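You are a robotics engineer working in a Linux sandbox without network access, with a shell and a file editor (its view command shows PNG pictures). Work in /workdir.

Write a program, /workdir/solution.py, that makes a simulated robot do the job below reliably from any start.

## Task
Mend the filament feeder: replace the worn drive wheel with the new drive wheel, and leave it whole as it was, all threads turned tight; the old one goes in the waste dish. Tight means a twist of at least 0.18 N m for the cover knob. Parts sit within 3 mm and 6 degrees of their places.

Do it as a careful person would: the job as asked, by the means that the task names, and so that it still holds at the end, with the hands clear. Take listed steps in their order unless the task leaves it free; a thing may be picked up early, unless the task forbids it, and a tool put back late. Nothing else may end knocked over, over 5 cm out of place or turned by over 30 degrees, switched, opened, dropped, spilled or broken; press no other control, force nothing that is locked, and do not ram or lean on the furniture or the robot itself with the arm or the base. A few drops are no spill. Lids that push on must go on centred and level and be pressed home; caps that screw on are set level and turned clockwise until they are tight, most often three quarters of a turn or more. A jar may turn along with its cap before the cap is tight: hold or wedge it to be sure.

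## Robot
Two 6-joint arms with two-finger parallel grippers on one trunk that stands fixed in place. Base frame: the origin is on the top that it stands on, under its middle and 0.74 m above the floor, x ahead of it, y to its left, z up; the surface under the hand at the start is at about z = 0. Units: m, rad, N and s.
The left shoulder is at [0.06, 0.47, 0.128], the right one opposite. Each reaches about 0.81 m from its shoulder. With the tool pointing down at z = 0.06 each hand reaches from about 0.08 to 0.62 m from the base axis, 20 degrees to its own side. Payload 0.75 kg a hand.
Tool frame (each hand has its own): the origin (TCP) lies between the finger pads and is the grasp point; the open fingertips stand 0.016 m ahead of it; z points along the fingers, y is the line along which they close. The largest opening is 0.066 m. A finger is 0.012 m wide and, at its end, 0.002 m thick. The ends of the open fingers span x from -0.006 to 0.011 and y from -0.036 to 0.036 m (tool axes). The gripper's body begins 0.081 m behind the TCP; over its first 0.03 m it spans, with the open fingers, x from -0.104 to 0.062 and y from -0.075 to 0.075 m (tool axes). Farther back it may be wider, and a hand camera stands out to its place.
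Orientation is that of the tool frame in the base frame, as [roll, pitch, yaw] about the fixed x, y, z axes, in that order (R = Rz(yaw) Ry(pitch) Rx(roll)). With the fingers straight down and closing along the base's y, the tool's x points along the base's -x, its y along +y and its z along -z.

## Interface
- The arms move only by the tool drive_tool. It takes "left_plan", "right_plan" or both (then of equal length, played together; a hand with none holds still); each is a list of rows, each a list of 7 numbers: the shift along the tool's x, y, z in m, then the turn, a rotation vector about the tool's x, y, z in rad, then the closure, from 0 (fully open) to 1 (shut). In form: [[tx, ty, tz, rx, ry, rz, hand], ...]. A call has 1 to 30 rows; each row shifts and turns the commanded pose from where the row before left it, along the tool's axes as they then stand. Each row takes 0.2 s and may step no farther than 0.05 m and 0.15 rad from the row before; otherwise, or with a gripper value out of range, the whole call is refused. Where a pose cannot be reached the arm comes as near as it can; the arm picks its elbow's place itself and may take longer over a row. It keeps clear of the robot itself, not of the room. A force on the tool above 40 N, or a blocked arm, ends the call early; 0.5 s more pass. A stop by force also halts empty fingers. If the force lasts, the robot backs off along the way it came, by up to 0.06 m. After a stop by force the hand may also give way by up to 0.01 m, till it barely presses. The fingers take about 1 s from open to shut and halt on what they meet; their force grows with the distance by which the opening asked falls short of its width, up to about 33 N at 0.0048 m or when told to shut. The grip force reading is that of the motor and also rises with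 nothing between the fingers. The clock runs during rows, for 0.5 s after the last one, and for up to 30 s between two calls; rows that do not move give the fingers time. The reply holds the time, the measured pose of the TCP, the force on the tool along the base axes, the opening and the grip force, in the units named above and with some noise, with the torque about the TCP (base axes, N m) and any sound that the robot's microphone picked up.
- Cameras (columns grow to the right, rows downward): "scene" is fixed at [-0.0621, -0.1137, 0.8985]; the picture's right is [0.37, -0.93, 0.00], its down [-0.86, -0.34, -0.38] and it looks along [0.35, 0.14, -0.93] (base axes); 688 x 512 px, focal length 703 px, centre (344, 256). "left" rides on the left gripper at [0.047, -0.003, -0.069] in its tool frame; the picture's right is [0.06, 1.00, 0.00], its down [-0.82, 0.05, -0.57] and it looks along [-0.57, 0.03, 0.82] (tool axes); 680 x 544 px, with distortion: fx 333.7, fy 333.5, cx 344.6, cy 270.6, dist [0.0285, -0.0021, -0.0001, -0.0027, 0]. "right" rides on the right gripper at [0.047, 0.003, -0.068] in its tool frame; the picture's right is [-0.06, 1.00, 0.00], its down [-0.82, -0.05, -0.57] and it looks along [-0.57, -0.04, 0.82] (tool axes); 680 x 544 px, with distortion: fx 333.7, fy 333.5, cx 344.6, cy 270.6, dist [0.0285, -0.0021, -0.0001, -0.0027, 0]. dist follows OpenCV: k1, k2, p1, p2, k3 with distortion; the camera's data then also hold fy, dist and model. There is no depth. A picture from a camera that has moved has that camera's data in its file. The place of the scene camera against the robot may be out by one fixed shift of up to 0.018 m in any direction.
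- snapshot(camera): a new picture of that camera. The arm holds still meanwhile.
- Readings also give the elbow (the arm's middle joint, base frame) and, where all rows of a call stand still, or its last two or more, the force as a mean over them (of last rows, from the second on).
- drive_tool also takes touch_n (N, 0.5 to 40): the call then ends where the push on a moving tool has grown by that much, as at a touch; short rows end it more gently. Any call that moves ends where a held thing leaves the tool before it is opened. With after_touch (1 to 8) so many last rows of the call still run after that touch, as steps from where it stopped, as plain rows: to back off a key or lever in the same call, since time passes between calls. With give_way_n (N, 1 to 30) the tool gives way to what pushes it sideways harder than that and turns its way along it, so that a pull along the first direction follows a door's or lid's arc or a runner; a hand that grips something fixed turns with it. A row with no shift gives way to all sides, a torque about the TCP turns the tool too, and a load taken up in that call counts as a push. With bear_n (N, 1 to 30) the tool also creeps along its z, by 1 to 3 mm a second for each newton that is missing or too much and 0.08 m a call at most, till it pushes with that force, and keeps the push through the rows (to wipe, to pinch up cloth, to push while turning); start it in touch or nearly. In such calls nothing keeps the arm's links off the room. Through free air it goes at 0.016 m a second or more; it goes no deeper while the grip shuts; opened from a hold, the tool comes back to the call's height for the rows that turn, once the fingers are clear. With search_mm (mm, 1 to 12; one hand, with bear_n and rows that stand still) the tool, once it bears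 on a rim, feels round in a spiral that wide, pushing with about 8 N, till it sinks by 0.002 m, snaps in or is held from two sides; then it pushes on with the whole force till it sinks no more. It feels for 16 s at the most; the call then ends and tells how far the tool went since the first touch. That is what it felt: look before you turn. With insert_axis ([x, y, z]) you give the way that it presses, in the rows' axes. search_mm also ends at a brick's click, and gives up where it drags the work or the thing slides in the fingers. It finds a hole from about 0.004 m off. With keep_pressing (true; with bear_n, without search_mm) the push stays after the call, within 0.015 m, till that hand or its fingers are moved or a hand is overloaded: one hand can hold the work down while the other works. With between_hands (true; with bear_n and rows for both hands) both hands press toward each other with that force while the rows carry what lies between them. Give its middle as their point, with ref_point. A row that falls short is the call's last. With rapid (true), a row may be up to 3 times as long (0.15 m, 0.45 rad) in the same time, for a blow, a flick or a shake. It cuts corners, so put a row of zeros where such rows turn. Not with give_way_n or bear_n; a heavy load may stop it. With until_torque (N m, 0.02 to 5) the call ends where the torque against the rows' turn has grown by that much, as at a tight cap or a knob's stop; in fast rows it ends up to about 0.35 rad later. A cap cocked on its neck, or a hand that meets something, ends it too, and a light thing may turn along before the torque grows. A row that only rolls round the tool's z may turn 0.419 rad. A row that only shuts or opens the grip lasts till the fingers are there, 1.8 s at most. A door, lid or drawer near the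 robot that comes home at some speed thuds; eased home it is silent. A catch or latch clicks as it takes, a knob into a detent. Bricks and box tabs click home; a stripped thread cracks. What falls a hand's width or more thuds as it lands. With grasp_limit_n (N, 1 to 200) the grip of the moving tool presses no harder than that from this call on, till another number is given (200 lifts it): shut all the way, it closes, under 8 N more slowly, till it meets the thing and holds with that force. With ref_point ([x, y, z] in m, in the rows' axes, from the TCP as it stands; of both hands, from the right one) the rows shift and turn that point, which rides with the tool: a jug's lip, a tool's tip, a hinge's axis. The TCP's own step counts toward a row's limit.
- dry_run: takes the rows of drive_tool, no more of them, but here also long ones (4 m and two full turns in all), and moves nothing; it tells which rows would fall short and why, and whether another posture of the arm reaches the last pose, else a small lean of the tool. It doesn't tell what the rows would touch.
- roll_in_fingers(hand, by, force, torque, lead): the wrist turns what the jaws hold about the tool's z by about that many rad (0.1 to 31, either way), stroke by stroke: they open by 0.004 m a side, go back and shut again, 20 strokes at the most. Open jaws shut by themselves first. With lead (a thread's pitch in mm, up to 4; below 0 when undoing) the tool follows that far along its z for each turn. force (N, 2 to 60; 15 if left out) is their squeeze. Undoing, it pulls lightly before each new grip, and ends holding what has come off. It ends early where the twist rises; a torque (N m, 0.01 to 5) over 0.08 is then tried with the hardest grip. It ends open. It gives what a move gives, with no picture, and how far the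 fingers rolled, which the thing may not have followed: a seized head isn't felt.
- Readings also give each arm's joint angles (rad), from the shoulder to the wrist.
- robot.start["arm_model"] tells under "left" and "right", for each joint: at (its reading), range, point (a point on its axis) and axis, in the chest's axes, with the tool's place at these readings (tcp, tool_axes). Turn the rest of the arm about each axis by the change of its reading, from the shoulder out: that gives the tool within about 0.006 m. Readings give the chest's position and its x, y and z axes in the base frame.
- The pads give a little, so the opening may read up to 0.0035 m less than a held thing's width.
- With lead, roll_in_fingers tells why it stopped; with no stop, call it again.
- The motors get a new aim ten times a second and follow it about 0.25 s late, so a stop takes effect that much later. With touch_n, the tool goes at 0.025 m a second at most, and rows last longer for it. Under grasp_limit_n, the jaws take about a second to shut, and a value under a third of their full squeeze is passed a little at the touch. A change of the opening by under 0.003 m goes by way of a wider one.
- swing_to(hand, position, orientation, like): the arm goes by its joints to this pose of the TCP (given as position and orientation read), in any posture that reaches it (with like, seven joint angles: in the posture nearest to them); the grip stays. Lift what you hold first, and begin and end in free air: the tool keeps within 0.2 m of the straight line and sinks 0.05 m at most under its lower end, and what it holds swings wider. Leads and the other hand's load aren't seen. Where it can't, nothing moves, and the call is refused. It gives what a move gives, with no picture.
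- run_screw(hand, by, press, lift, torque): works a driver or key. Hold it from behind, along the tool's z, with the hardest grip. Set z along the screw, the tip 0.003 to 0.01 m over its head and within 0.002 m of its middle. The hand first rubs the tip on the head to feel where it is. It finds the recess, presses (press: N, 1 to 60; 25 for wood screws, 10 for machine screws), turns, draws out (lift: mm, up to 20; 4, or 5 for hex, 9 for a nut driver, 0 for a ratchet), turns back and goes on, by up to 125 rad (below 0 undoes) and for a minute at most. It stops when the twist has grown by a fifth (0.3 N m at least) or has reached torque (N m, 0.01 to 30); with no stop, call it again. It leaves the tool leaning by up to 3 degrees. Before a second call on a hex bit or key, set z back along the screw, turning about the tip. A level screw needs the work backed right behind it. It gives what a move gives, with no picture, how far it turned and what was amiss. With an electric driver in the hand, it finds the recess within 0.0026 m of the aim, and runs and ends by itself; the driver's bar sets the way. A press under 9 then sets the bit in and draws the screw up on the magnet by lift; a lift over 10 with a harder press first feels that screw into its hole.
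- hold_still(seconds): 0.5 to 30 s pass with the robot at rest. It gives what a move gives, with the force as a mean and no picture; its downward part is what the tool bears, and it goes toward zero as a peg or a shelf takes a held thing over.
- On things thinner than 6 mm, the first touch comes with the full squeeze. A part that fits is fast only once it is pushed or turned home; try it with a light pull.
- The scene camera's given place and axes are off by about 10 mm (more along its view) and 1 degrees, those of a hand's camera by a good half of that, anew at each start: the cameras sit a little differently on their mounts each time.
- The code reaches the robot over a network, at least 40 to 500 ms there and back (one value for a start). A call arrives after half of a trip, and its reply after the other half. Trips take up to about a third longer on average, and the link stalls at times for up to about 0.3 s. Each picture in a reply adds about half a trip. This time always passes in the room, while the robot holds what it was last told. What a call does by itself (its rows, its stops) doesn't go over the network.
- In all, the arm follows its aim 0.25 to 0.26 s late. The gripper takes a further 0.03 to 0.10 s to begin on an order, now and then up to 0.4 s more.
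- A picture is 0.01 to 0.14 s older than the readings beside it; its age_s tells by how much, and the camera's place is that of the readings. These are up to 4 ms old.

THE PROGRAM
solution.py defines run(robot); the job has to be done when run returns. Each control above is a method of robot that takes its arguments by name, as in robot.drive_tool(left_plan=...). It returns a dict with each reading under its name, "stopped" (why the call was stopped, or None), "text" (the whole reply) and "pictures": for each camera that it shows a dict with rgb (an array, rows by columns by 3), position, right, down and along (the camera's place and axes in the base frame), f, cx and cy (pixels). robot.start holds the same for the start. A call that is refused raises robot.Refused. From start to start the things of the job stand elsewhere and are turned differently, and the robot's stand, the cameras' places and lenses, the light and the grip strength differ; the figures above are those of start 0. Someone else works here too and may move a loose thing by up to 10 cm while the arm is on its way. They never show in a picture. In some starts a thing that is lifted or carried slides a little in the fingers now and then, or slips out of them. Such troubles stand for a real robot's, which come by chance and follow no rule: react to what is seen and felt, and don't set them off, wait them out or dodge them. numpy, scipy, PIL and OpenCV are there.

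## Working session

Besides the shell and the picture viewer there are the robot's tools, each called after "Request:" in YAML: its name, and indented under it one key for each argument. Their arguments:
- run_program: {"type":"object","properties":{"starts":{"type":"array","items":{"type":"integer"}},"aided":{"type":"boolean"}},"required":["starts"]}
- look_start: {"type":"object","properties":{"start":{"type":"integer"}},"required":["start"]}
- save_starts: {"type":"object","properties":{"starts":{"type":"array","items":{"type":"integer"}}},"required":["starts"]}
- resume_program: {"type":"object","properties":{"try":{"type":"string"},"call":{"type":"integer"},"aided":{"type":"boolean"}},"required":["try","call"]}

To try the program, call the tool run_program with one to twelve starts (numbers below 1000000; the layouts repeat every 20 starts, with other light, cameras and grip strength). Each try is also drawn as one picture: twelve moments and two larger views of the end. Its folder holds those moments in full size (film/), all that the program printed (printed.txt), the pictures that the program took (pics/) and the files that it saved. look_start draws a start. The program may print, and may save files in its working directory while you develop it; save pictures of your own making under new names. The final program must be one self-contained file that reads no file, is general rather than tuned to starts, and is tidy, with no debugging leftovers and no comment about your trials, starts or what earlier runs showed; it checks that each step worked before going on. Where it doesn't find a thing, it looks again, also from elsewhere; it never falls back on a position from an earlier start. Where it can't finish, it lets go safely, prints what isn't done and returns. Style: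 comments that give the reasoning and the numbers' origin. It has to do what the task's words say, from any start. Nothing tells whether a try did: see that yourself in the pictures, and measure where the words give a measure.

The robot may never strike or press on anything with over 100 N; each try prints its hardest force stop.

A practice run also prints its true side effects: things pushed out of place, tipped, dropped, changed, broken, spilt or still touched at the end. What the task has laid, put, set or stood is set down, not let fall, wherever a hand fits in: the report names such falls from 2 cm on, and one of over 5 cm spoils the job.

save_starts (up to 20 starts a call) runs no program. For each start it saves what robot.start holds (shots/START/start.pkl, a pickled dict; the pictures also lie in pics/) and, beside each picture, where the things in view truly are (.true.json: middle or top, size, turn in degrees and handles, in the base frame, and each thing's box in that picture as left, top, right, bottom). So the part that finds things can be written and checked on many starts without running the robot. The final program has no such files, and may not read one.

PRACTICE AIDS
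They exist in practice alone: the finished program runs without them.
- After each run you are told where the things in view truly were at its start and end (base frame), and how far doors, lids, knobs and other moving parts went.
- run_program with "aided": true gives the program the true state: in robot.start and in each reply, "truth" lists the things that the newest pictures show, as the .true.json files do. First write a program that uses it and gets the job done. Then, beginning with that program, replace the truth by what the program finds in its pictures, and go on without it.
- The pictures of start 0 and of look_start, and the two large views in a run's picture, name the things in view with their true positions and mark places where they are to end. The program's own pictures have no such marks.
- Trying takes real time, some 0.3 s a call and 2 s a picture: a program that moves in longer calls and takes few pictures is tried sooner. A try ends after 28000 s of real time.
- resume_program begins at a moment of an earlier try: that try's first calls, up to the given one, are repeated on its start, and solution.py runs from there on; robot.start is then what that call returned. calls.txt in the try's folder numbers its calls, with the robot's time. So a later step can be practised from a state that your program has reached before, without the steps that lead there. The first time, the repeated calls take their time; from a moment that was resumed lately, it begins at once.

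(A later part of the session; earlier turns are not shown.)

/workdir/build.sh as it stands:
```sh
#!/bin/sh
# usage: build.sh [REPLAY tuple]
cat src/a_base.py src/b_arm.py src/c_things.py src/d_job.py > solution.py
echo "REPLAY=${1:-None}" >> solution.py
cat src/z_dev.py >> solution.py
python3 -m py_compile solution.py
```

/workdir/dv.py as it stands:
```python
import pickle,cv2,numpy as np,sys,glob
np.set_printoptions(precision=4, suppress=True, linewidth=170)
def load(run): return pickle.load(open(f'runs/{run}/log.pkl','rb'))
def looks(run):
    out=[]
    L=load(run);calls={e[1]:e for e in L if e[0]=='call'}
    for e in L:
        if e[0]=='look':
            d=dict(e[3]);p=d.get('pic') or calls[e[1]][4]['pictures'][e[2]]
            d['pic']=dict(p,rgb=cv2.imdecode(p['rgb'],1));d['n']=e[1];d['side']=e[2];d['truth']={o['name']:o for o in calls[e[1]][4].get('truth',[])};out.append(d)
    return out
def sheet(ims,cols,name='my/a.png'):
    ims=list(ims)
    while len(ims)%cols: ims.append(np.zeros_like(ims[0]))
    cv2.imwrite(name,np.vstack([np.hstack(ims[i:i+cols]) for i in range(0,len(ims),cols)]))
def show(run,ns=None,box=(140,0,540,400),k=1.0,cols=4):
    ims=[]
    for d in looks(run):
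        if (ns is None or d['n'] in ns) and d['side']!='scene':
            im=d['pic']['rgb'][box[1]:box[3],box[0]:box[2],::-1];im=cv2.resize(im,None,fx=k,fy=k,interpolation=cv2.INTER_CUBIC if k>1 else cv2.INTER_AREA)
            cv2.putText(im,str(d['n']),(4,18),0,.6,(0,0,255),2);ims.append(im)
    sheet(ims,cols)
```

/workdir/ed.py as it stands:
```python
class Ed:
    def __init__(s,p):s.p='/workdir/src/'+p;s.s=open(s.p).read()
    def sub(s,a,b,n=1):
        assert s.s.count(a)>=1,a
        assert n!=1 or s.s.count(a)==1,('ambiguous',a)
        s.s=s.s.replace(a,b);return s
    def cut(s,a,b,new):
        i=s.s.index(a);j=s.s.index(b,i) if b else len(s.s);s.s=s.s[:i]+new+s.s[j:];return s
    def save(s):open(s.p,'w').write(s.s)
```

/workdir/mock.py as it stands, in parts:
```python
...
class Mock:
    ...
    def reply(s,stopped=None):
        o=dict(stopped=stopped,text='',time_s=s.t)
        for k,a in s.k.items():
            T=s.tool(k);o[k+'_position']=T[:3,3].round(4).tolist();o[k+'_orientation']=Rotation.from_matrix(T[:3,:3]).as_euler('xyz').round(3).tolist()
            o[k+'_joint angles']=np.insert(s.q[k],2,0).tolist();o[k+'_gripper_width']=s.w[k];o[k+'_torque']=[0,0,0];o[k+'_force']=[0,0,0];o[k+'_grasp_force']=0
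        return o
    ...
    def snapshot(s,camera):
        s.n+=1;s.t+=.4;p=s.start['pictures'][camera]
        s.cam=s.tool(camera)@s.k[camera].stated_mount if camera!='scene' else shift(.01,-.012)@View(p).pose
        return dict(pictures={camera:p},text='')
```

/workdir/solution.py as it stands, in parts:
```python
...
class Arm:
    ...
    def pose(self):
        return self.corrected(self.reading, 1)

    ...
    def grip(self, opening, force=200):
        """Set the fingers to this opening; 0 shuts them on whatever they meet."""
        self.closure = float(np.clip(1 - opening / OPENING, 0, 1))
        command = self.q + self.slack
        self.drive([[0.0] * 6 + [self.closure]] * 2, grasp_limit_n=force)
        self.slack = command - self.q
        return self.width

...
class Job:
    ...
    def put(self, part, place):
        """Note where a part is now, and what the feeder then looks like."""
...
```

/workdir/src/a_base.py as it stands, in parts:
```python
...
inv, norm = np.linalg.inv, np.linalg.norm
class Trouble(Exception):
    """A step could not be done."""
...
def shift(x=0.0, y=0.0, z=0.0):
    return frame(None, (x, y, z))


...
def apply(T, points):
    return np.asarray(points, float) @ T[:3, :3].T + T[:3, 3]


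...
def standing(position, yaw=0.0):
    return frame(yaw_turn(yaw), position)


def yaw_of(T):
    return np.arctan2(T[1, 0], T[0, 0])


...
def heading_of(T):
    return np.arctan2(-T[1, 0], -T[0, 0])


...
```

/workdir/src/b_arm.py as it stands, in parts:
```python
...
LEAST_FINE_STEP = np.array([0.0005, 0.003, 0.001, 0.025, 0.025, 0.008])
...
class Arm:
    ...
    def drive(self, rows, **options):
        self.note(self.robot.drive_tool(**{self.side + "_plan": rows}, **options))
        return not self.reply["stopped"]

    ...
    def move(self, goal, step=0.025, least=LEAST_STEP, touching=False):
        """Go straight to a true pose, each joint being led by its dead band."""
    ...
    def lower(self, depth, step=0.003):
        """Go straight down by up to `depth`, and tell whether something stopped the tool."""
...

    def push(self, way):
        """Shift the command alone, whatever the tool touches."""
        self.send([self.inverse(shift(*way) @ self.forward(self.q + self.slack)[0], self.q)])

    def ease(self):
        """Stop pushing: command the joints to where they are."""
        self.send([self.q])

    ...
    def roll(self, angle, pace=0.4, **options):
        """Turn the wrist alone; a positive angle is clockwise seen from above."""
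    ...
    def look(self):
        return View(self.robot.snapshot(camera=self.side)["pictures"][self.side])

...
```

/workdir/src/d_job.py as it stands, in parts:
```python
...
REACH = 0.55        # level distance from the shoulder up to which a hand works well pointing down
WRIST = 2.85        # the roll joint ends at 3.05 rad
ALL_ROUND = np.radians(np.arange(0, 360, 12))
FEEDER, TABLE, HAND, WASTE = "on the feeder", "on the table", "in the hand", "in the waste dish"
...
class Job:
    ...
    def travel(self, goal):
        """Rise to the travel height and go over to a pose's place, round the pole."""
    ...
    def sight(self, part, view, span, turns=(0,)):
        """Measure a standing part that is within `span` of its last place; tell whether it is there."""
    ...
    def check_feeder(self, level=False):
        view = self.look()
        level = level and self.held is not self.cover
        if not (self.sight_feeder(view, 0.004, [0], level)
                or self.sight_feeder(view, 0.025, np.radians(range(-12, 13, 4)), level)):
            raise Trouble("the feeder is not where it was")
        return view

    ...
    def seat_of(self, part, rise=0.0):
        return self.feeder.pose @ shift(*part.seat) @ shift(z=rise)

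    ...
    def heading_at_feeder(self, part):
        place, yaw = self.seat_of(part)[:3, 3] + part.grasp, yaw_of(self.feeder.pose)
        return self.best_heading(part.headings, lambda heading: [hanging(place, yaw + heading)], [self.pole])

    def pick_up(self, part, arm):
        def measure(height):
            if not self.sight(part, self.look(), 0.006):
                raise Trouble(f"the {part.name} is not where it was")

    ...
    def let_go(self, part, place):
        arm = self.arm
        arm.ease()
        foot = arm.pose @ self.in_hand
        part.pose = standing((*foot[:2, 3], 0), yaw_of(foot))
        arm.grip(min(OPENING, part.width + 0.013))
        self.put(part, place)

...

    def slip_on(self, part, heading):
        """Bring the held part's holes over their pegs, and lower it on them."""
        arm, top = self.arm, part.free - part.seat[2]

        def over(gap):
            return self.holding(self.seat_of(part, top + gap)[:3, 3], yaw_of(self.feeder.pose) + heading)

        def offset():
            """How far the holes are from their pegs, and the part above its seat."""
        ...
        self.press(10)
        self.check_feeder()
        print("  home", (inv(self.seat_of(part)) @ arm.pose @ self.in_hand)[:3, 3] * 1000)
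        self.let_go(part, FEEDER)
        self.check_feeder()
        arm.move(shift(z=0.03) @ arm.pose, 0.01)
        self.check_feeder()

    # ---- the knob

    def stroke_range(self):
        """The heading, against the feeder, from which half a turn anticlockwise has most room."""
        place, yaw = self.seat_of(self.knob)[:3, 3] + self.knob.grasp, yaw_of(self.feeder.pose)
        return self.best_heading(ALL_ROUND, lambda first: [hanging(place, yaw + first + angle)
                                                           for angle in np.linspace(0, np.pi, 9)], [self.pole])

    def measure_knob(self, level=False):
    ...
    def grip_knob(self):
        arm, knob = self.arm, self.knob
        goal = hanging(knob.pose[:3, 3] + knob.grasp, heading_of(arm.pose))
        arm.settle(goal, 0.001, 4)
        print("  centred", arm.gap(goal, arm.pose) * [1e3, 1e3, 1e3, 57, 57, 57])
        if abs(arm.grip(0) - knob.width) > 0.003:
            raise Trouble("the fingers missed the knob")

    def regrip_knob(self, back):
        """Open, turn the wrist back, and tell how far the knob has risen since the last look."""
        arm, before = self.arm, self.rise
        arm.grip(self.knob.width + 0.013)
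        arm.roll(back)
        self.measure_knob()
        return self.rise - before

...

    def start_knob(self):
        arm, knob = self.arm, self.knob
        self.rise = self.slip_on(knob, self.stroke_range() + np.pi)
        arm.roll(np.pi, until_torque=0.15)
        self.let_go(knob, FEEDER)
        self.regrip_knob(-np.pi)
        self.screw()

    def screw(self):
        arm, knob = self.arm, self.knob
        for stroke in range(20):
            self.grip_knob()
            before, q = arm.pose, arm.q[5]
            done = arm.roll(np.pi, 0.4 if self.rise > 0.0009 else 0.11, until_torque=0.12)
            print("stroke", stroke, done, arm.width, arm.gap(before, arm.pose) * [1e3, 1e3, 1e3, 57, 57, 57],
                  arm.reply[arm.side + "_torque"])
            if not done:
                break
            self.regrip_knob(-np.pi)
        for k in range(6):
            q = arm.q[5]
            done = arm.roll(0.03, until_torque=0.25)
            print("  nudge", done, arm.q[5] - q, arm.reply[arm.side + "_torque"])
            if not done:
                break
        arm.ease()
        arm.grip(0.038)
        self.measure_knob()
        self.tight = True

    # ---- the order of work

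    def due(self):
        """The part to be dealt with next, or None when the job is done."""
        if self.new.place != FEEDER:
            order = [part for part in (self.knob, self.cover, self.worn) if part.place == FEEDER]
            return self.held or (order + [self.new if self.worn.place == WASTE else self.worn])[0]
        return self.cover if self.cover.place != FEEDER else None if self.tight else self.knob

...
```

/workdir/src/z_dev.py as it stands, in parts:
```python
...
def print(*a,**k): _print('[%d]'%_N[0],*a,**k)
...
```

Request:
resume_program:
  try: "013_start0"
  call: 219

```text
start 0: the program ran to its end; ended at 496 s after 120 calls; force stops 0; side effects: fd wheel is still touched; picture: runs/016_start0/film.png
truly, at the start (base frame, m): filament feeder middle [0.204, 0.061, 0.05], turned 53.0 degrees; new drive wheel middle [0.347, 0.132, 0.008], turned 132.0 degrees; feeder cover middle [0.205, 0.06, 0.082], turned 53.0 degrees; cover knob middle [0.22, 0.048, 0.092], turned 53.0 degrees; worn drive wheel middle [0.204, 0.061, 0.068], turned 53.0 degrees; waste top [0.293, -0.105, 0.004], turned 18.0 degrees; waste dish middle [0.293, -0.105, 0.011], turned 18.0 degrees; spares dish middle [0.24, 0.253, 0.007], turned 99.0 degrees
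truly, at the end (base frame, m): filament feeder middle [0.205, 0.061, 0.05], turned 54.0 degrees; new drive wheel middle [0.204, 0.063, 0.098], turned 14.0 degrees; feeder cover middle [0.375, 0.216, 0.004], turned 157.0 degrees; cover knob middle [0.104, 0.165, 0.007], turned 89.0 degrees; worn drive wheel middle [0.297, -0.1, 0.012], turned -30.0 degrees; waste top [0.294, -0.103, 0.004], turned 18.0 degrees; waste dish middle [0.294, -0.103, 0.011], turned 18.0 degrees; spares dish middle [0.24, 0.253, 0.007], turned 99.0 degrees
 [-1.77  0.93]
[316]   in hand new wheel 0.95 [ 0.05  0.02 -0.14 -0.04 -0.28  0.03]
[316]   feeder False 0.81 [ 0.15 -0.28  0.1  -0.07 -0.01  0.04]
[316] == 9 [-2.21  1.07  9.52] tilt [0.08 0.55] feeder [203.01  56.17] 55.9 t 460.0
[318]   in hand new wheel 0.95 [-0.08  0.05  0.03 -0.16 -0.2   0.03]
[318]   feeder False 0.83 [-0.16 -0.19  0.1  -0.08  0.02 -0.  ]
[318] == fine [-2.43  0.84  6.37] tilt [-0.08  0.58] feeder [202.89  56.11] 55.9 t 462.4
[320]   in hand new wheel 0.95 [-0.08 -0.01  0.25 -0.07  0.32  0.06]
[320]   feeder False 0.81 [ 0.01  0.04 -0.32 -0.04 -0.01  0.01]
[320] == fine [-2.09  1.14  2.02] tilt [-0.5  -0.08] feeder [202.88  56.21] 55.9 t 464.6
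[323] == True
[324]   in hand new wheel 0.95 [ 0.01  0.03 -0.04  0.17  0.11  0.04]
[324]   feeder False 0.83 [ 0.29 -0.08 -0.06 -0.06 -0.   -0.01]
[324] == lowered [-2.93  0.06  0.26] tilt [0.18 0.43] feeder [203.17  56.21] 55.9 t 469.3
[325]    > the left tool went since the first touch: [0.0021, 0.0022, -0.017]
[325]    > stopped in row 5 (left hand): it sank and bears again, or is held from two sides; the commanded pose is now the measured one
[326]   in hand new wheel 0.91 [-0.44 -0.22 -0.2   0.75 -1.19 -0.03]
[326]   feeder False 0.81 [ 0.04 -0.08  0.41 -0.08 -0.04 -0.19]
[326] == searched [  0.01  -0.26 -16.72] tilt [0.14 0.43] feeder [203.14  56.26] 55.7 t 478.7
[328]   in hand new wheel 0.97 [ 0.36  0.11  0.02 -0.45  0.98  0.04]
[328]   feeder False 0.85 [-0.07  0.36 -0.71 -0.01 -0.02  0.13]
[328] == up [0.09 0.72 9.64] tilt [-0.31 -0.96] feeder [203.05  56.64] 55.9 t 481.8
[328] == TRIAL 6  [ 0. -0.]
[330]   in hand new wheel 0.94 [ 0.19  0.05 -0.3  -0.14 -0.17 -0.  ]
[330]   feeder False 0.84 [-0.22 -0.72  0.24 -0.05  0.02  0.01]
[330] == 9 [ 0.19 -1.72 10.09] tilt [-0.17  0.59] feeder [202.86  56.  ] 55.9 t 484.2
[332]   in hand new wheel 0.95 [ 0.02 -0.01 -0.09 -0.02  0.08 -0.03]
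[332]   feeder False 0.83 [ 0.28 -0.04  0.18 -0.01 -0.04  0.  ]
[332] == fine [ 0.4  -0.21  4.96] tilt [-0.7  -0.07] feeder [203.08  55.97] 55.9 t 486.5
[336] == False
[337]   in hand new wheel 0.93 [ 0.03 -0.16  0.28  0.59  0.83 -0.01]
[337]   feeder False 0.83 [-0.09 -0.05  0.33 -0.02 -0.03 -0.07]
[337] == lowered [ 0.04  0.46 -9.25] tilt [ 0.18 -0.91] feeder [202.95  55.95] 55.8 t 492.3
[339]   in hand new wheel 0.95 [-0.18  0.11  0.17 -0.44 -0.32  0.02]
[339]   feeder False 0.84 [-0.17  0.51 -1.12  0.01 -0.01  0.02]
[339] == up [ 0.57  2.23 13.28] tilt [-0.21 -0.98] feeder [202.77  56.45] 55.8 t 495.1
```

```bash
cd /workdir; grep "==\|>" runs/016_start0/printed.txt | cut -c1-260
```

```text
[223] == 0.03 [ 4.66  6.87 25.58] tilt [-0.17 -1.22] feeder [203.22  56.09] 55.9 t 349.6
[225] == 0.018 [ 1.29  0.37 15.02] tilt [ 0.25 -0.87] feeder [203.03  56.09] 55.8 t 352.0
[225] == TRIAL 0  [-0. -0.]
[227] == 9 [-0.82 -1.97 10.05] tilt [0.45 0.45] feeder [202.99  55.9 ] 55.9 t 354.3
[229] == fine [0.64 1.79 5.4 ] tilt [-0.02  0.06] feeder [203.03  55.85] 55.8 t 356.6
[231] == fine [-0.74 -0.41  3.25] tilt [-0.03  0.1 ] feeder [203.12  56.  ] 55.9 t 359.2
[233] == fine [-0.41 -0.62  6.22] tilt [0.04 0.22] feeder [202.93  55.81] 55.8 t 361.6
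[235] == fine [1.38 1.64 1.61] tilt [-0.33 -0.51] feeder [203.37  55.97] 55.8 t 363.9
[237] == fine [-0.63 -1.55  5.35] tilt [-0.18 -0.  ] feeder [202.8   56.05] 55.8 t 366.2
[239] == fine [1.12 0.89 2.27] tilt [-0.4  -0.59] feeder [203.23  56.01] 55.8 t 368.5
[241] == fine [ 0.26 -0.43  4.12] tilt [-0.35 -0.03] feeder [202.84  56.08] 55.8 t 370.8
[245] == False
[246] == lowered [-0.36 -0.06 -7.15] tilt [-0.26 -0.82] feeder [203.24  56.04] 55.8 t 376.7
[248] == up [-1.02 -1.73 14.14] tilt [ 0.1  -0.45] feeder [202.81  56.11] 55.8 t 379.6
[248] == TRIAL 1 push [ 1.9  -0.62]
[250] == 9 [ 2.12 -1.88 10.13] tilt [0.18 0.77] feeder [202.8   55.77] 55.8 t 381.9
[252] == fine [1.68 0.18 2.57] tilt [-0.63 -0.55] feeder [203.11  55.81] 55.8 t 384.2
[254] == fine [2.11 0.39 5.39] tilt [-0.33 -0.38] feeder [202.99  55.96] 55.8 t 386.5
[256] == fine [ 1.62 -1.44  4.74] tilt [-0.45 -0.26] feeder [202.99  55.95] 55.9 t 388.9
[258] == fine [ 1.89 -1.22  4.37] tilt [-0.4  -0.08] feeder [202.96  55.67] 55.8 t 391.2
[260] == fine [ 2.17 -1.11  3.54] tilt [-0.44  0.06] feeder [202.96  55.75] 55.8 t 393.6
[262] == fine [1.96 0.37 2.71] tilt [-0.8  -0.27] feeder [203.26  56.02] 55.8 t 395.9
[264] == fine [2.37 0.39 3.1 ] tilt [-0.76 -0.55] feeder [203.16  56.09] 55.8 t 398.1
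[266] == fine [ 2.48 -0.16  3.56] tilt [-0.44 -0.61] feeder [202.98  55.84] 55.9 t 400.3
[269] == True
[270] == lowered [ 1.73 -1.2   0.58] tilt [-0.75 -0.73] feeder [203.13  56.08] 55.9 t 405.1
[272] == push [ 1.26 -1.61  0.33] tilt [-0.57 -0.85] feeder [203.04  56.29] 55.8 t 407.3
[274] == push [-0.53 -0.57 -1.58] tilt [-0.67 -1.21] feeder [202.82  56.  ] 55.8 t 409.5
[276] == push [-0.6  -0.35 -1.74] tilt [-0.84 -1.24] feeder [202.89  55.99] 55.9 t 411.8
[278] == push [-0.53 -0.62 -2.91] tilt [-0.54 -0.97] feeder [203.27  56.07] 55.9 t 414.1
[280] == push [-0.51 -0.06 -4.03] tilt [-0.6 -1.1] feeder [202.94  55.84] 55.8 t 416.5
[282] == up [-2.05 -1.19 16.32] tilt [-0.5 -0.5] feeder [202.83  56.1 ] 55.8 t 419.3
[282] == TRIAL 2 search [1.23 1.57]
[284] == 9 [1.11 0.99 9.82] tilt [0.18 0.45] feeder [203.07  55.95] 55.8 t 421.6
[286] == fine [1.59 1.51 4.59] tilt [-0.36 -0.08] feeder [203.16  55.96] 55.9 t 423.9
[290] == False
[291] == lowered [ 0.06  0.49 -5.86] tilt [ 0.04 -0.77] feeder [203.16  56.03] 55.8 t 429.9
[293] == up [ 1.93  1.89 11.51] tilt [-0.09 -0.25] feeder [202.93  55.99] 55.8 t 432.5
[293] == TRIAL 3  [ 0. -0.]
[295] == 9 [-0.41  0.63  6.62] tilt [-0.28 -0.35] feeder [203.07  56.4 ] 55.8 t 434.8
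[297] == fine [-0.11 -0.08  6.7 ] tilt [-0.22 -0.4 ] feeder [202.83  56.37] 55.9 t 437.1
[301] == False
[302] == lowered [-0.36  0.04 -6.2 ] tilt [-0.02 -0.97] feeder [203.28  56.16] 55.8 t 443.0
[304] == up [-0.62  0.12 13.15] tilt [ 0.12 -0.6 ] feeder [202.96  56.3 ] 55.8 t 445.8
[304] == TRIAL 4 push [-0.76  1.85]
[306] == 9 [-0.19 -0.88 10.04] tilt [-0.17  0.08] feeder [203.08  55.93] 55.8 t 448.1
[308] == fine [-0.86  2.22  4.81] tilt [-0.53  0.08] feeder [203.31  55.33] 55.9 t 450.5
[311] == False
[312] == lowered [-0.33  0.58 -4.  ] tilt [-0.46 -0.22] feeder [203.19  55.91] 55.9 t 455.2
[314] == up [-0.37  1.86 11.75] tilt [-0.63 -0.24] feeder [202.87  56.35] 55.9 t 457.8
[314] == TRIAL 5 search [-1.77  0.93]
[316] == 9 [-2.21  1.07  9.52] tilt [0.08 0.55] feeder [203.01  56.17] 55.9 t 460.0
[318] == fine [-2.43  0.84  6.37] tilt [-0.08  0.58] feeder [202.89  56.11] 55.9 t 462.4
[320] == fine [-2.09  1.14  2.02] tilt [-0.5  -0.08] feeder [202.88  56.21] 55.9 t 464.6
[323] == True
[324] == lowered [-2.93  0.06  0.26] tilt [0.18 0.43] feeder [203.17  56.21] 55.9 t 469.3
[325]    > the left tool went since the first touch: [0.0021, 0.0022, -0.017]
[325]    > stopped in row 5 (left hand): it sank and bears again, or is held from two sides; the commanded pose is now the measured one
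[326] == searched [  0.01  -0.26 -16.72] tilt [0.14 0.43] feeder [203.14  56.26] 55.7 t 478.7
[328] == up [0.09 0.72 9.64] tilt [-0.31 -0.96] feeder [203.05  56.64] 55.9 t 481.8
[328] == TRIAL 6  [ 0. -0.]
[330] == 9 [ 0.19 -1.72 10.09] tilt [-0.17  0.59] feeder [202.86  56.  ] 55.9 t 484.2
[332] == fine [ 0.4  -0.21  4.96] tilt [-0.7  -0.07] feeder [203.08  55.97] 55.9 t 486.5
[336] == False
[337] == lowered [ 0.04  0.46 -9.25] tilt [ 0.18 -0.91] feeder [202.95  55.95] 55.8 t 492.3
[339] == up [ 0.57  2.23 13.28] tilt [-0.21 -0.98] feeder [202.77  56.45] 55.8 t 495.1
```

```bash
cd /workdir; python3 - <<'EOF'
from ed import Ed
e=Ed('b_arm.py')
e.cut('    def push(self','    def ease(','''    def bear(self, force, **options):
        """Press along the fingers with this force."""
        self.drive([[0.0] * 6 + [self.closure]] * 6, bear_n=force, **options)
        self.slack = np.zeros(6)

''')
e.save()
e=Ed('d_job.py')
e.cut('    def slip_on(self','    # ---- the knob','''    def misplacement(self, part):
        """How far the held part's holes are from their pegs, and its foot above its seat."""
        T = inv(self.seat_of(part)) @ self.arm.pose @ self.in_hand
        print("  offset", T[:3, 3] * 1000, np.degrees(T[:2, 2]), np.degrees(yaw_of(T)).round(1))
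        return norm((apply(T, part.holes) - part.holes)[:, :2], axis=1).max(), T[2, 3]

    def slip_on(self, part, heading, rest=0.0):
        """Bring the held part's holes over their pegs and lower it till it is `rest` above its seat."""
        arm, top = self.arm, part.free - part.seat[2]

        def over(gap):
            turned = 0 if part is self.cover else heading - heading_of(inv(self.in_hand))
            return self.seat_of(part, top + gap) @ standing((0, 0, 0), turned) @ inv(self.in_hand)

        def measure(level=False):
            self.check_feeder(level)
            return self.misplacement(part)

        if part is self.cover:
            arm.error = part.arm_error.copy()
        self.travel(over(0.03))
        for _ in range(3):
            for gap in (0.03, 0.018, 0.01):
                arm.move(over(gap), 0.012)
                measure(level=gap > 0.015)
            for gap in (0.006, 0.005, 0.004, 0.004):
                arm.move(over(gap), least=LEAST_FINE_STEP)
                aside, height = measure()
                if aside < 0.001:       # the pegs' tapers guide it in from there
                    break
            arm.lower(height + 0.004)
            aside, height = measure()
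            if height > top - 0.004:
                arm.bear(8, search_mm=4)
                aside, height = measure()
            if height < rest + 0.003 and aside < 0.002:
                return height
            arm.move(shift(z=top + 0.01 - height) @ arm.pose, 0.006)
        raise Trouble(f"the {part.name} would not go on")

    def fit(self, part):
        arm = self.arm
        self.slip_on(part, self.heading_at_feeder(part))
        arm.bear(10)
        self.check_feeder()
        self.misplacement(part)
        self.let_go(part, FEEDER)
        arm.move(shift(z=0.025) @ arm.pose, 0.01)
        self.check_feeder()

''')
e.cut('    def start_knob(self','    # ---- the order','''    def start_knob(self):
        arm, knob = self.arm, self.knob
        self.rise = self.slip_on(knob, self.stroke_range() + np.pi, THREAD)
        arm.roll(np.pi, until_torque=0.15)
        self.let_go(knob, FEEDER)
        self.regrip_knob(-np.pi)
        self.screw()

    def screw(self):
        arm, knob = self.arm, self.knob
        for stroke in range(20):
            self.grip_knob()
            before = heading_of(arm.pose)
            free = arm.roll(np.pi, 0.4 if self.rise > 0.0009 else 0.11, until_torque=0.1)
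            print("stroke", stroke, free, arm.reply[arm.side + "_torque"])
            self.regrip_knob(-((before - heading_of(arm.pose) + 0.5) % (2 * np.pi) - 0.5))
            if not free:
                break
        for torque in (0.25, 0.25, 0.35, 0.45, 0.6, 0.8):
            self.grip_knob()
            q = arm.q[5]
            arm.bear(10)
            free = arm.roll(0.45, 0.025, until_torque=torque, bear_n=10)
            print("  final", torque, free, arm.q[5] - q, arm.reply[arm.side + "_torque"], arm.reply[arm.side + "_force"])
            arm.ease()
            self.regrip_knob(-0.05)
        self.tight = True

''')
e.sub('WRIST = 2.85','THREAD = 0.006      # the knob runs off its thread this far above the cover\nWRIST = 2.85')
e.sub('''            if not self.sight(part, self.look(), 0.006):''','''            if not self.sight(part, self.look(), 0.025 if height > 0.02 else 0.006):''')
e.save()
EOF
./build.sh "('013_start0',316)"
```

```text
(no output)
```

Request:
resume_program:
  try: "013_start0"
  call: 316

```text
start 0: the program ran to its end; ended at 763 s after 169 calls; force stops 0; side effects: none; picture: runs/017_start0/film.png
truly, at the start (base frame, m): filament feeder middle [0.204, 0.061, 0.05], turned 53.0 degrees; new drive wheel middle [0.347, 0.132, 0.008], turned 132.0 degrees; feeder cover middle [0.205, 0.06, 0.082], turned 53.0 degrees; cover knob middle [0.22, 0.048, 0.092], turned 53.0 degrees; worn drive wheel middle [0.204, 0.061, 0.068], turned 53.0 degrees; waste top [0.293, -0.105, 0.004], turned 18.0 degrees; waste dish middle [0.293, -0.105, 0.011], turned 18.0 degrees; spares dish middle [0.24, 0.253, 0.007], turned 99.0 degrees
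truly, at the end (base frame, m): filament feeder middle [0.211, 0.061, 0.05], turned 53.0 degrees; new drive wheel middle [0.211, 0.061, 0.068], turned 14.0 degrees; feeder cover middle [0.212, 0.06, 0.082], turned 53.0 degrees; cover knob middle [0.228, 0.048, 0.092], turned -165.0 degrees; worn drive wheel middle [0.297, -0.1, 0.012], turned -30.0 degrees; waste top [0.294, -0.103, 0.004], turned 18.0 degrees; spares dish middle [0.24, 0.253, 0.007], turned 99.0 degrees; waste dish middle [0.294, -0.103, 0.011], turned 18.0 degrees
0.01, 0.02, 0.02]
[420]   feeder False 0.83 [ 0.8   0.6  -0.02  0.14  0.06  0.52]
[420]   knob 1.00 [-0.77  0.07  0.52] 11.456726099087728
[422]   centred [ 0.92  0.24 -0.36 -0.2   0.14  0.4 ]
[424]    > stopped in row 29 (left hand): the torque grew by the amount asked; the commanded pose is now the measured one
[424] stroke 10 False [0.44, 0.15, -0.13]
[427]   feeder False 0.81 [ 0.19  0.02 -0.1   0.13  0.08  0.08]
[427]   knob 0.97 [-0.78  0.05  0.15] 17.139226179335683
[428]   centred [-0.6   0.29  0.2  -0.02  0.36  0.29]
[431]    > stopped in row 12 (left hand): the torque grew by the amount asked; the commanded pose is now the measured one
[431]   final 0.25 False -0.2490989235305141 [0.33, 0.13, -0.03] [2.5, -6.2, 5.3]
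[435]   feeder False 0.81 [-0.17  0.4   0.23  0.16  0.12 -0.1 ]
[435]   knob 0.99 [-0.78  0.02 -0.08] 2.606710639171455
[435]   centred [-0.8  -0.44  0.1  -0.78  0.4   0.  ]
[438]    > stopped in row 3 (left hand): the torque grew by the amount asked; the commanded pose is now the measured one
[438]   final 0.25 False -0.020846321013916258 [0.33, 0.13, -0.21] [1.9, -5.5, 5.4]
[442]   feeder False 0.81 [-0.13  0.21 -0.03  0.14  0.11 -0.14]
[442]   knob 1.00 [-0.8   0.07  0.01] 1.893355453948912
[444]   centred [ 0.4   0.01  1.34 -0.07 -0.31  0.16]
[447]    > stopped in row 13 (left hand): the torque grew by the amount asked; the commanded pose is now the measured one
[447]   final 0.35 False -0.23820874298129735 [0.33, -0.06, -0.12] [0.6, -4.2, 5.3]
[451]   feeder False 0.77 [ 2.62 -0.5   0.31  0.15  0.13 -3.22]
[451]   knob 1.00 [-0.67 -0.06 -0.29] 32.11695496311037
[454]   centred [-0.26  0.79 -0.86  0.18 -0.29  0.01]
[457]    > stopped in row 7 (left hand): the torque grew by the amount asked; the commanded pose is now the measured one
[457]   final 0.45 False -0.10268672318315586 [0.22, 0.12, 0.0] [2.5, -5.0, 5.5]
[461]   feeder False 0.76 [ 0.49  0.28 -0.07  0.13  0.08  0.12]
[461]   knob 0.99 [-0.68 -0.06 -0.3 ] 30.72115399337505
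[465]   centred [ 1.01  0.16  3.11 -0.28 -0.4   0.29]
[468]   final 0.6 True -0.43554343893910075 [0.4, 0.26, 0.22] [0.4, -2.7, 17.2]
[472]   feeder False 0.71 [-0.14  0.06 -0.06  0.05 -0.05  0.23]
[472]   knob 0.98 [-0.84 -0.1  -0.55] 29.809481591842125
[476]   centred [-2.63  4.42 -2.98  0.95  0.75  0.02]
[479]   final 0.8 True -0.4344347527280447 [0.1, -0.02, 0.26] [-3.6, 7.1, 13.3]
[483]   feeder False 0.66 [ 0.54  0.48 -0.44  0.08 -0.03 -0.12]
[483]   knob 1.00 [-0.89 -0.06 -0.29] 5.023702297715811
```

```bash
cd /workdir; grep -v "in hand\|centred" runs/017_start0/printed.txt | cut -c1-200 | sed -n '1,30p;52,200p'
```

```text
[316] STEP knob in the hand
[320]   feeder True 0.83 [-1.99 -1.27  0.15 -0.35  0.63  0.27]
[320]   offset [ 0.72  0.11 44.44] [-0.75  0.47] -126.0
[322]   feeder True 0.85 [ 0.12 -0.5   0.69 -0.22  0.05  0.01]
[322]   offset [ 1.   -1.34 31.83] [-0.26  0.15] -126.2
[324]   feeder False 0.80 [ 0.14  0.29  0.77  0.06 -0.01 -0.05]
[324]   offset [ 0.36  0.54 20.84] [-0.43 -0.53] -126.4
[326]   feeder False 0.81 [-0.12  0.36 -0.91  0.08 -0.01 -0.11]
[326]   offset [ 0.12  0.4  20.52] [-0.5 -0.5] -126.4
[334]   feeder False 0.83 [ 0.2  -0.25 -0.26  0.05 -0.03  0.03]
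[334]   offset [-0.53 -0.48  6.  ] [-0.56 -0.24] -126.4
[340]   feeder False 0.80 [-0.09  0.71  0.11  0.07 -0.05 -0.24]
[340]   knob 0.99 [-0.74 -0.48  5.65] 17.6599316579024
[344] stroke 0 True [-0.21, 0.02, 0.06]
[347]   feeder False 0.86 [ 0.65 -0.26 -0.08  0.11  0.02  0.93]
[347]   knob 0.98 [-0.69 -0.36  5.02] 15.221759528751711
[353] stroke 1 True [0.24, 0.18, 0.06]
[356]   feeder False 0.85 [ 0.3   0.2   0.25  0.12  0.01 -0.04]
[356]   knob 0.99 [-0.67 -0.37  4.55] 15.598358212796752
[361] stroke 2 True [0.04, -0.05, 0.0]
[364]   feeder False 0.85 [-0.13  0.32 -0.27  0.06 -0.02  0.13]
[364]   knob 0.99 [-0.64 -0.36  4.06] 14.319877775507015
[368] stroke 3 True [-0.08, -0.07, 0.1]
[371]   feeder False 0.85 [ 0.24  0.14  0.26  0.07 -0.07 -0.29]
[371]   knob 1.00 [-0.66 -0.44  3.62] 14.672032185016654
[377] stroke 4 True [0.28, -0.06, 0.02]
[380]   feeder False 0.84 [ 0.5   0.19 -0.37  0.09 -0.08  0.62]
[380]   knob 0.98 [-0.64 -0.45  3.16] 14.419041205959967
[386] stroke 5 True [0.09, -0.03, 0.02]
[389]   feeder False 0.83 [ 0.01 -0.36  0.37  0.08 -0.02 -0.38]
[438]    > stopped in row 3 (left hand): the torque grew by the amount asked; the commanded pose is now the measured one
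[438]   final 0.25 False -0.020846321013916258 [0.33, 0.13, -0.21] [1.9, -5.5, 5.4]
[442]   feeder False 0.81 [-0.13  0.21 -0.03  0.14  0.11 -0.14]
[442]   knob 1.00 [-0.8   0.07  0.01] 1.893355453948912
[447]    > stopped in row 13 (left hand): the torque grew by the amount asked; the commanded pose is now the measured one
[447]   final 0.35 False -0.23820874298129735 [0.33, -0.06, -0.12] [0.6, -4.2, 5.3]
[451]   feeder False 0.77 [ 2.62 -0.5   0.31  0.15  0.13 -3.22]
[451]   knob 1.00 [-0.67 -0.06 -0.29] 32.11695496311037
[457]    > stopped in row 7 (left hand): the torque grew by the amount asked; the commanded pose is now the measured one
[457]   final 0.45 False -0.10268672318315586 [0.22, 0.12, 0.0] [2.5, -5.0, 5.5]
[461]   feeder False 0.76 [ 0.49  0.28 -0.07  0.13  0.08  0.12]
[461]   knob 0.99 [-0.68 -0.06 -0.3 ] 30.72115399337505
[468]   final 0.6 True -0.43554343893910075 [0.4, 0.26, 0.22] [0.4, -2.7, 17.2]
[472]   feeder False 0.71 [-0.14  0.06 -0.06  0.05 -0.05  0.23]
[472]   knob 0.98 [-0.84 -0.1  -0.55] 29.809481591842125
[479]   final 0.8 True -0.4344347527280447 [0.1, -0.02, 0.26] [-3.6, 7.1, 13.3]
[483]   feeder False 0.66 [ 0.54  0.48 -0.44  0.08 -0.03 -0.12]
[483]   knob 1.00 [-0.89 -0.06 -0.29] 5.023702297715811
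```

```bash
cd /workdir && python3 -c "
from dv import *
L=load('017_start0')
for e in L:
    if e[0]=='call' and e[1]>=428 and e[2]=='drive_tool':
        r=e[4];print(e[1],{k:v for k,v in e[3].items() if 'plan' not in k},len(e[3]['left_plan']),r['time_s'],r['left_gripper_width'],r['left_grasp_force'],r['left_joint angles'][6],r['left_torque'],r['left_force'],r['left_position'],[k for k in r if not k.startswith(('left','right','chest')) and k not in('text','stopped','time_s','pictures')],r['text'].split('\n')[-1][:60] if 'chest' not in r['text'].split('\n')[-1] else '')
show('017_start0',[427,435,451,461,472,483],box=(220,100,460,340),k=1.7,cols=3)
"
```

```text
428 {} 2 661.8 0.0382 0.1 1.508 [-0.22, -0.07, 0.0] [-1.3, 0.7, -1.1] [0.2227, 0.046, 0.1038] [] 
429 {'grasp_limit_n': 200} 2 663.5 0.0254 33.2 1.517 [0.39, 0.04, 0.02] [0.7, -5.7, 1.3] [0.2227, 0.0451, 0.1038] [] 
430 {'bear_n': 10} 6 665.5 0.0254 33.5 1.518 [0.5, 0.09, 0.06] [1.3, -6.2, 15.3] [0.2227, 0.0451, 0.1037] [] 
431 {'until_torque': 0.25, 'bear_n': 10} 20 671.8 0.0254 33.0 1.265 [0.33, 0.13, -0.03] [2.5, -6.2, 5.3] [0.2227, 0.0452, 0.1037] ['stopped in row 12 (left hand)'] stopped in row 12 (left hand): the torque grew by the amount
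432 {} 2 673.0 0.0254 33.6 1.267 [0.35, 0.1, 0.03] [2.7, -4.9, 5.0] [0.2227, 0.0452, 0.1036] [] 
433 {'grasp_limit_n': 200} 2 674.4 0.0384 0.0 1.267 [-0.2, -0.06, -0.03] [-1.8, 4.1, -0.9] [0.2223, 0.0455, 0.1037] [] 
434 {} 2 675.6 0.0384 0.0 1.321 [0.24, 0.16, 0.04] [-0.2, -1.3, 0.7] [0.2225, 0.0454, 0.1037] [] 
436 {'grasp_limit_n': 200} 2 678.1 0.0252 33.5 1.321 [0.21, 0.04, 0.0] [0.4, -0.9, 2.6] [0.2225, 0.0452, 0.1036] [] 
437 {'bear_n': 10} 6 680.1 0.0252 32.2 1.321 [0.64, 0.15, -0.03] [0.2, 0.2, 14.8] [0.2225, 0.0453, 0.1035] [] 
438 {'until_torque': 0.25, 'bear_n': 10} 20 681.5 0.0252 32.7 1.3 [0.33, 0.13, -0.21] [1.9, -5.5, 5.4] [0.2225, 0.0453, 0.1035] ['stopped in row 3 (left hand)'] stopped in row 3 (left hand): the torque grew by the amount 
439 {} 2 682.7 0.0252 32.5 1.304 [0.54, 0.13, -0.13] [1.7, -3.9, 4.7] [0.2225, 0.0453, 0.1035] [] 
440 {'grasp_limit_n': 200} 2 684.1 0.0382 0.0 1.312 [-0.25, -0.09, -0.04] [-1.4, 3.8, -1.4] [0.2224, 0.0455, 0.1035] [] 
441 {} 2 685.3 0.0382 0.1 1.365 [-0.17, -0.1, 0.0] [-2.5, 5.2, -2.5] [0.2226, 0.0454, 0.1036] [] 
443 {} 2 687.7 0.0382 0.0 1.375 [-0.23, -0.03, -0.01] [-3.0, 12.1, -2.5] [0.2239, 0.0472, 0.1006] [] 
444 {} 2 688.9 0.0382 0.0 1.374 [0.01, 0.03, 0.04] [0.0, 0.3, -4.5] [0.2237, 0.0458, 0.105] [] 
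445 {'grasp_limit_n': 200} 2 690.5 0.0252 32.6 1.37 [-0.27, -0.01, 0.04] [-0.6, 0.3, -3.7] [0.2237, 0.0453, 0.1055] [] 
446 {'bear_n': 10} 6 692.6 0.0254 32.6 1.367 [0.82, 0.35, 0.02] [0.5, 1.2, 14.6] [0.2239, 0.0453, 0.1052] [] 
447 {'until_torque': 0.35, 'bear_n': 10} 20 697.9 0.0254 33.1 1.131 [0.33, -0.06, -0.12] [0.6, -4.2, 5.3] [0.2251, 0.0439, 0.1051] ['stopped in row 13 (left hand)'] stopped in row 13 (left hand): the torque grew by the amount
448 {} 2 699.0 0.0254 32.7 1.134 [0.56, 0.04, -0.04] [2.1, -4.4, 5.8] [0.2251, 0.0439, 0.1051] [] 
449 {'grasp_limit_n': 200} 2 700.4 0.0384 0.1 1.141 [0.21, 0.15, 0.0] [1.2, -5.0, 2.8] [0.225, 0.0434, 0.105] [] 
450 {} 2 701.6 0.0384 0.0 1.197 [-0.24, 0.0, -0.03] [-1.2, 2.6, -0.9] [0.2253, 0.0441, 0.1049] [] 
452 {} 2 704.0 0.0382 0.1 1.197 [-0.26, -0.11, -0.02] [-4.9, 11.5, -1.2] [0.2248, 0.0455, 0.1005] [] 
453 {} 2 705.2 0.0384 0.0 1.197 [0.15, 0.13, -0.01] [0.5, -2.2, -3.8] [0.2259, 0.0431, 0.1042] [] 
454 {} 2 706.4 0.0384 0.1 1.197 [0.17, 0.09, 0.01] [3.3, -8.7, 2.2] [0.2252, 0.0449, 0.1028] [] 
455 {'grasp_limit_n': 200} 2 707.9 0.0251 33.3 1.199 [0.32, 0.09, 0.05] [2.6, -10.4, -0.2] [0.225, 0.044, 0.1025] [] 
456 {'bear_n': 10} 6 709.9 0.0252 33.1 1.199 [0.46, 0.26, 0.04] [2.2, -6.9, 14.5] [0.2252, 0.0439, 0.1022] [] 
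457 {'until_torque': 0.45, 'bear_n': 10} 20 713.5 0.0254 33.1 1.096 [0.22, 0.12, 0.0] [2.5, -5.0, 5.5] [0.2255, 0.0438, 0.102] ['stopped in row 7 (left hand)'] stopped in row 7 (left hand): the torque grew by the amount 
458 {} 2 714.7 0.0254 33.3 1.098 [0.36, 0.08, -0.01] [2.1, -6.1, 5.8] [0.2255, 0.0438, 0.102] [] 
459 {'grasp_limit_n': 200} 2 716.1 0.0384 0.0 1.098 [-0.23, -0.07, 0.01] [-1.4, 3.1, -1.3] [0.2252, 0.0439, 0.1021] [] 
460 {} 2 717.4 0.0384 0.1 1.145 [0.21, 0.15, 0.02] [-0.4, -1.1, 1.3] [0.2255, 0.0438, 0.1021] [] 
462 {} 2 719.7 0.0384 0.0 1.15 [-0.21, -0.13, -0.03] [-5.5, 11.1, -2.4] [0.225, 0.0448, 0.1005] [] 
463 {} 2 720.9 0.0384 0.0 1.148 [-0.24, -0.09, 0.05] [-0.7, 1.3, -6.6] [0.2258, 0.0447, 0.1062] [] 
464 {} 2 722.3 0.0384 0.0 1.148 [0.01, -0.03, 0.07] [-1.6, 2.6, 2.6] [0.2267, 0.0439, 0.1006] [] 
465 {} 2 723.5 0.0384 0.0 1.147 [0.08, 0.02, 0.05] [5.1, -11.6, 0.8] [0.2271, 0.0444, 0.1067] [] 
466 {'grasp_limit_n': 200} 2 725.1 0.0252 32.7 1.147 [-0.08, -0.11, 0.03] [1.5, -7.9, 0.2] [0.2268, 0.0443, 0.1071] [] 
467 {'bear_n': 10} 6 727.1 0.0254 32.3 1.147 [0.67, 0.18, 0.06] [1.3, -4.9, 14.0] [0.2272, 0.0441, 0.1066] [] 
468 {'until_torque': 0.6, 'bear_n': 10} 20 732.7 0.0256 33.2 0.709 [0.4, 0.26, 0.22] [0.4, -2.7, 17.2] [0.2287, 0.0424, 0.1048] [] 
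469 {} 2 734.0 0.0256 32.8 0.688 [0.66, 0.18, 0.02] [-1.9, 0.9, 20.4] [0.2289, 0.0423, 0.1046] [] 
470 {'grasp_limit_n': 200} 2 736.3 0.0386 0.1 0.688 [0.23, 0.1, 0.0] [2.6, -6.2, 2.5] [0.2289, 0.042, 0.1046] [] 
471 {} 2 737.5 0.039 1.0 0.737 [0.72, 0.05, 0.01] [0.8, -2.5, 18.1] [0.2293, 0.0417, 0.1018] [] 
473 {} 2 739.8 0.0385 0.1 0.738 [0.14, -0.02, 0.09] [-1.2, 7.1, 15.5] [0.23, 0.0412, 0.101] [] 
474 {} 2 741.1 0.038 0.1 0.735 [-0.14, -0.14, -0.12] [2.6, 0.4, 9.4] [0.229, 0.0421, 0.1005] [] 
475 {} 2 742.3 0.0385 0.1 0.737 [-0.11, -0.26, -0.07] [7.7, -11.8, 5.4] [0.2232, 0.0486, 0.1004] [] 
476 {} 2 743.4 0.0386 0.1 0.738 [-0.07, -0.14, -0.06] [-5.4, 15.3, 9.1] [0.2233, 0.0487, 0.1003] [] 
477 {'grasp_limit_n': 200} 2 745.0 0.025 32.8 0.744 [-0.1, -0.18, 0.09] [-4.1, 7.8, 8.3] [0.2221, 0.0461, 0.1006] [] 
478 {'bear_n': 10} 6 747.0 0.025 33.1 0.745 [0.15, -0.05, 0.07] [-4.7, 9.0, 15.7] [0.2222, 0.046, 0.1005] [] 
479 {'until_torque': 0.8, 'bear_n': 10} 20 751.8 0.0248 32.9 0.312 [0.1, -0.02, 0.26] [-3.6, 7.1, 13.3] [0.2234, 0.0474, 0.1004] [] 
480 {} 2 753.1 0.0248 32.9 0.305 [0.08, -0.08, 0.22] [-3.2, 6.6, 13.0] [0.2235, 0.0474, 0.1004] [] 
481 {'grasp_limit_n': 200} 2 755.3 0.0387 0.1 0.305 [0.09, 0.09, 0.01] [1.3, -6.0, 1.5] [0.222, 0.0461, 0.1007] [] 
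482 {} 2 756.5 0.0384 0.0 0.339 [0.3, 0.04, -0.02] [-3.2, 2.6, 10.1] [0.2225, 0.0459, 0.1003] [] 
484 {} 3 759.0 0.0387 0.1 0.344 [-0.23, -0.11, -0.01] [-0.1, 1.4, -5.6] [0.2226, 0.0474, 0.1328] [] 
485 {} 14 762.6 0.0387 0.0 -0.826 [0.05, -0.23, 0.02] [-6.8, -1.1, -4.4] [0.3011, 0.4706, 0.1526] [] 
```

View /workdir/my/a.png

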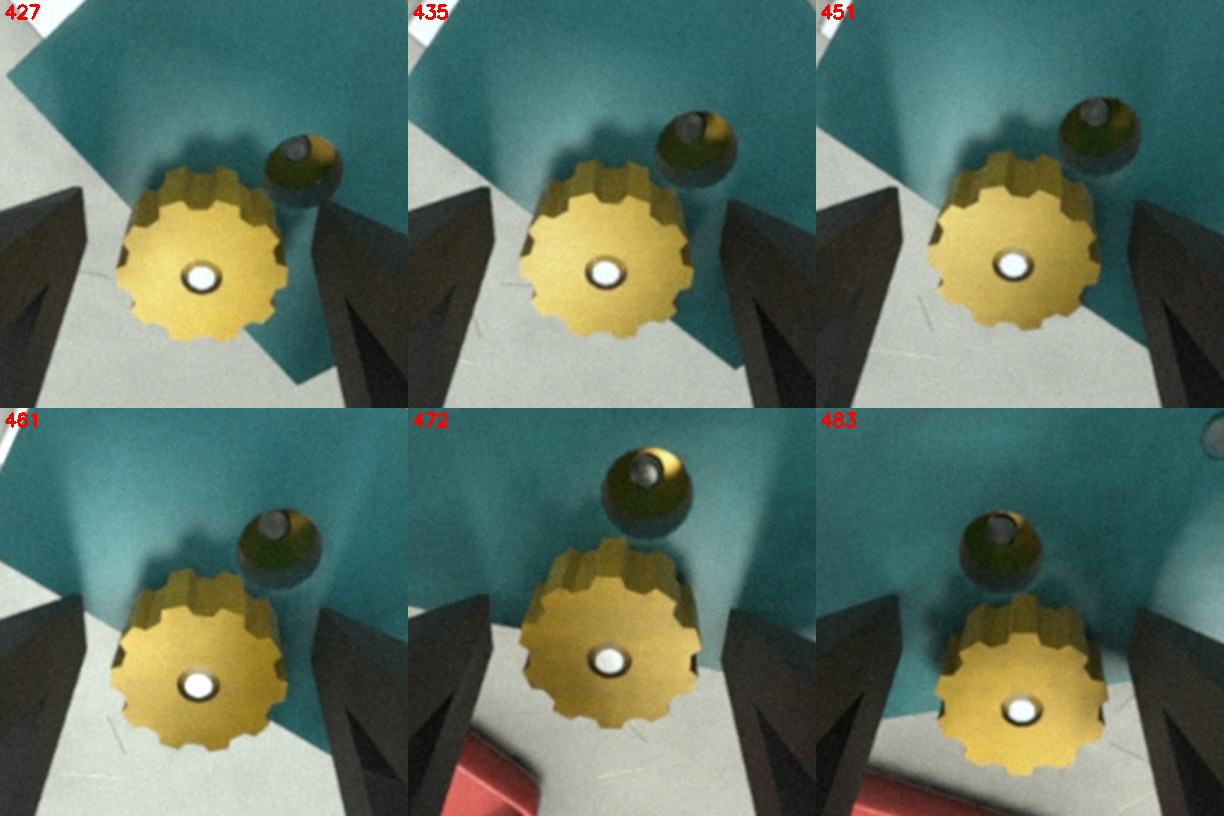

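```bash
cd /workdir && python3 - <<'EOF'
import pickle
S=pickle.load(open('runs/017_start0/states.pkl','rb'));S[428]=S[316];pickle.dump(S,open('runs/017_start0/states.pkl','wb'))
EOF
./build.sh "('017_start0',428)"; cat >> solution.py <<'EOF'
def TEST(self):
    arm=self.arm;self.put(self.knob,FEEDER);arm.slack=np.zeros(6);self.rise=0.
    arm.grip(0);arm.move(shift(z=-.016)@arm.pose,touching=True);q0=arm.q[5]
    def say():
        r=self.robot.snapshot(camera='left');T={o['name']:o for o in r['truth']}
        print('==',np.degrees(arm.q[5]-q0).round(1),arm.reply['left_torque'],arm.reply['left_force'],arm.width,arm.pose[2,3].round(4),T['cover knob']['yaw'],T['filament feeder']['yaw'] if 'filament feeder' in T else T['feeder cover']['yaw'],T['cover knob']['centre'])
    say()
    for k in range(30):
        command=arm.q+arm.slack
        arm.drive([[0.0]*5+[.02,1.0]]*2+[[0.0]*6+[1.0]]*3);say()
EOF
```

```text
(no output)
```

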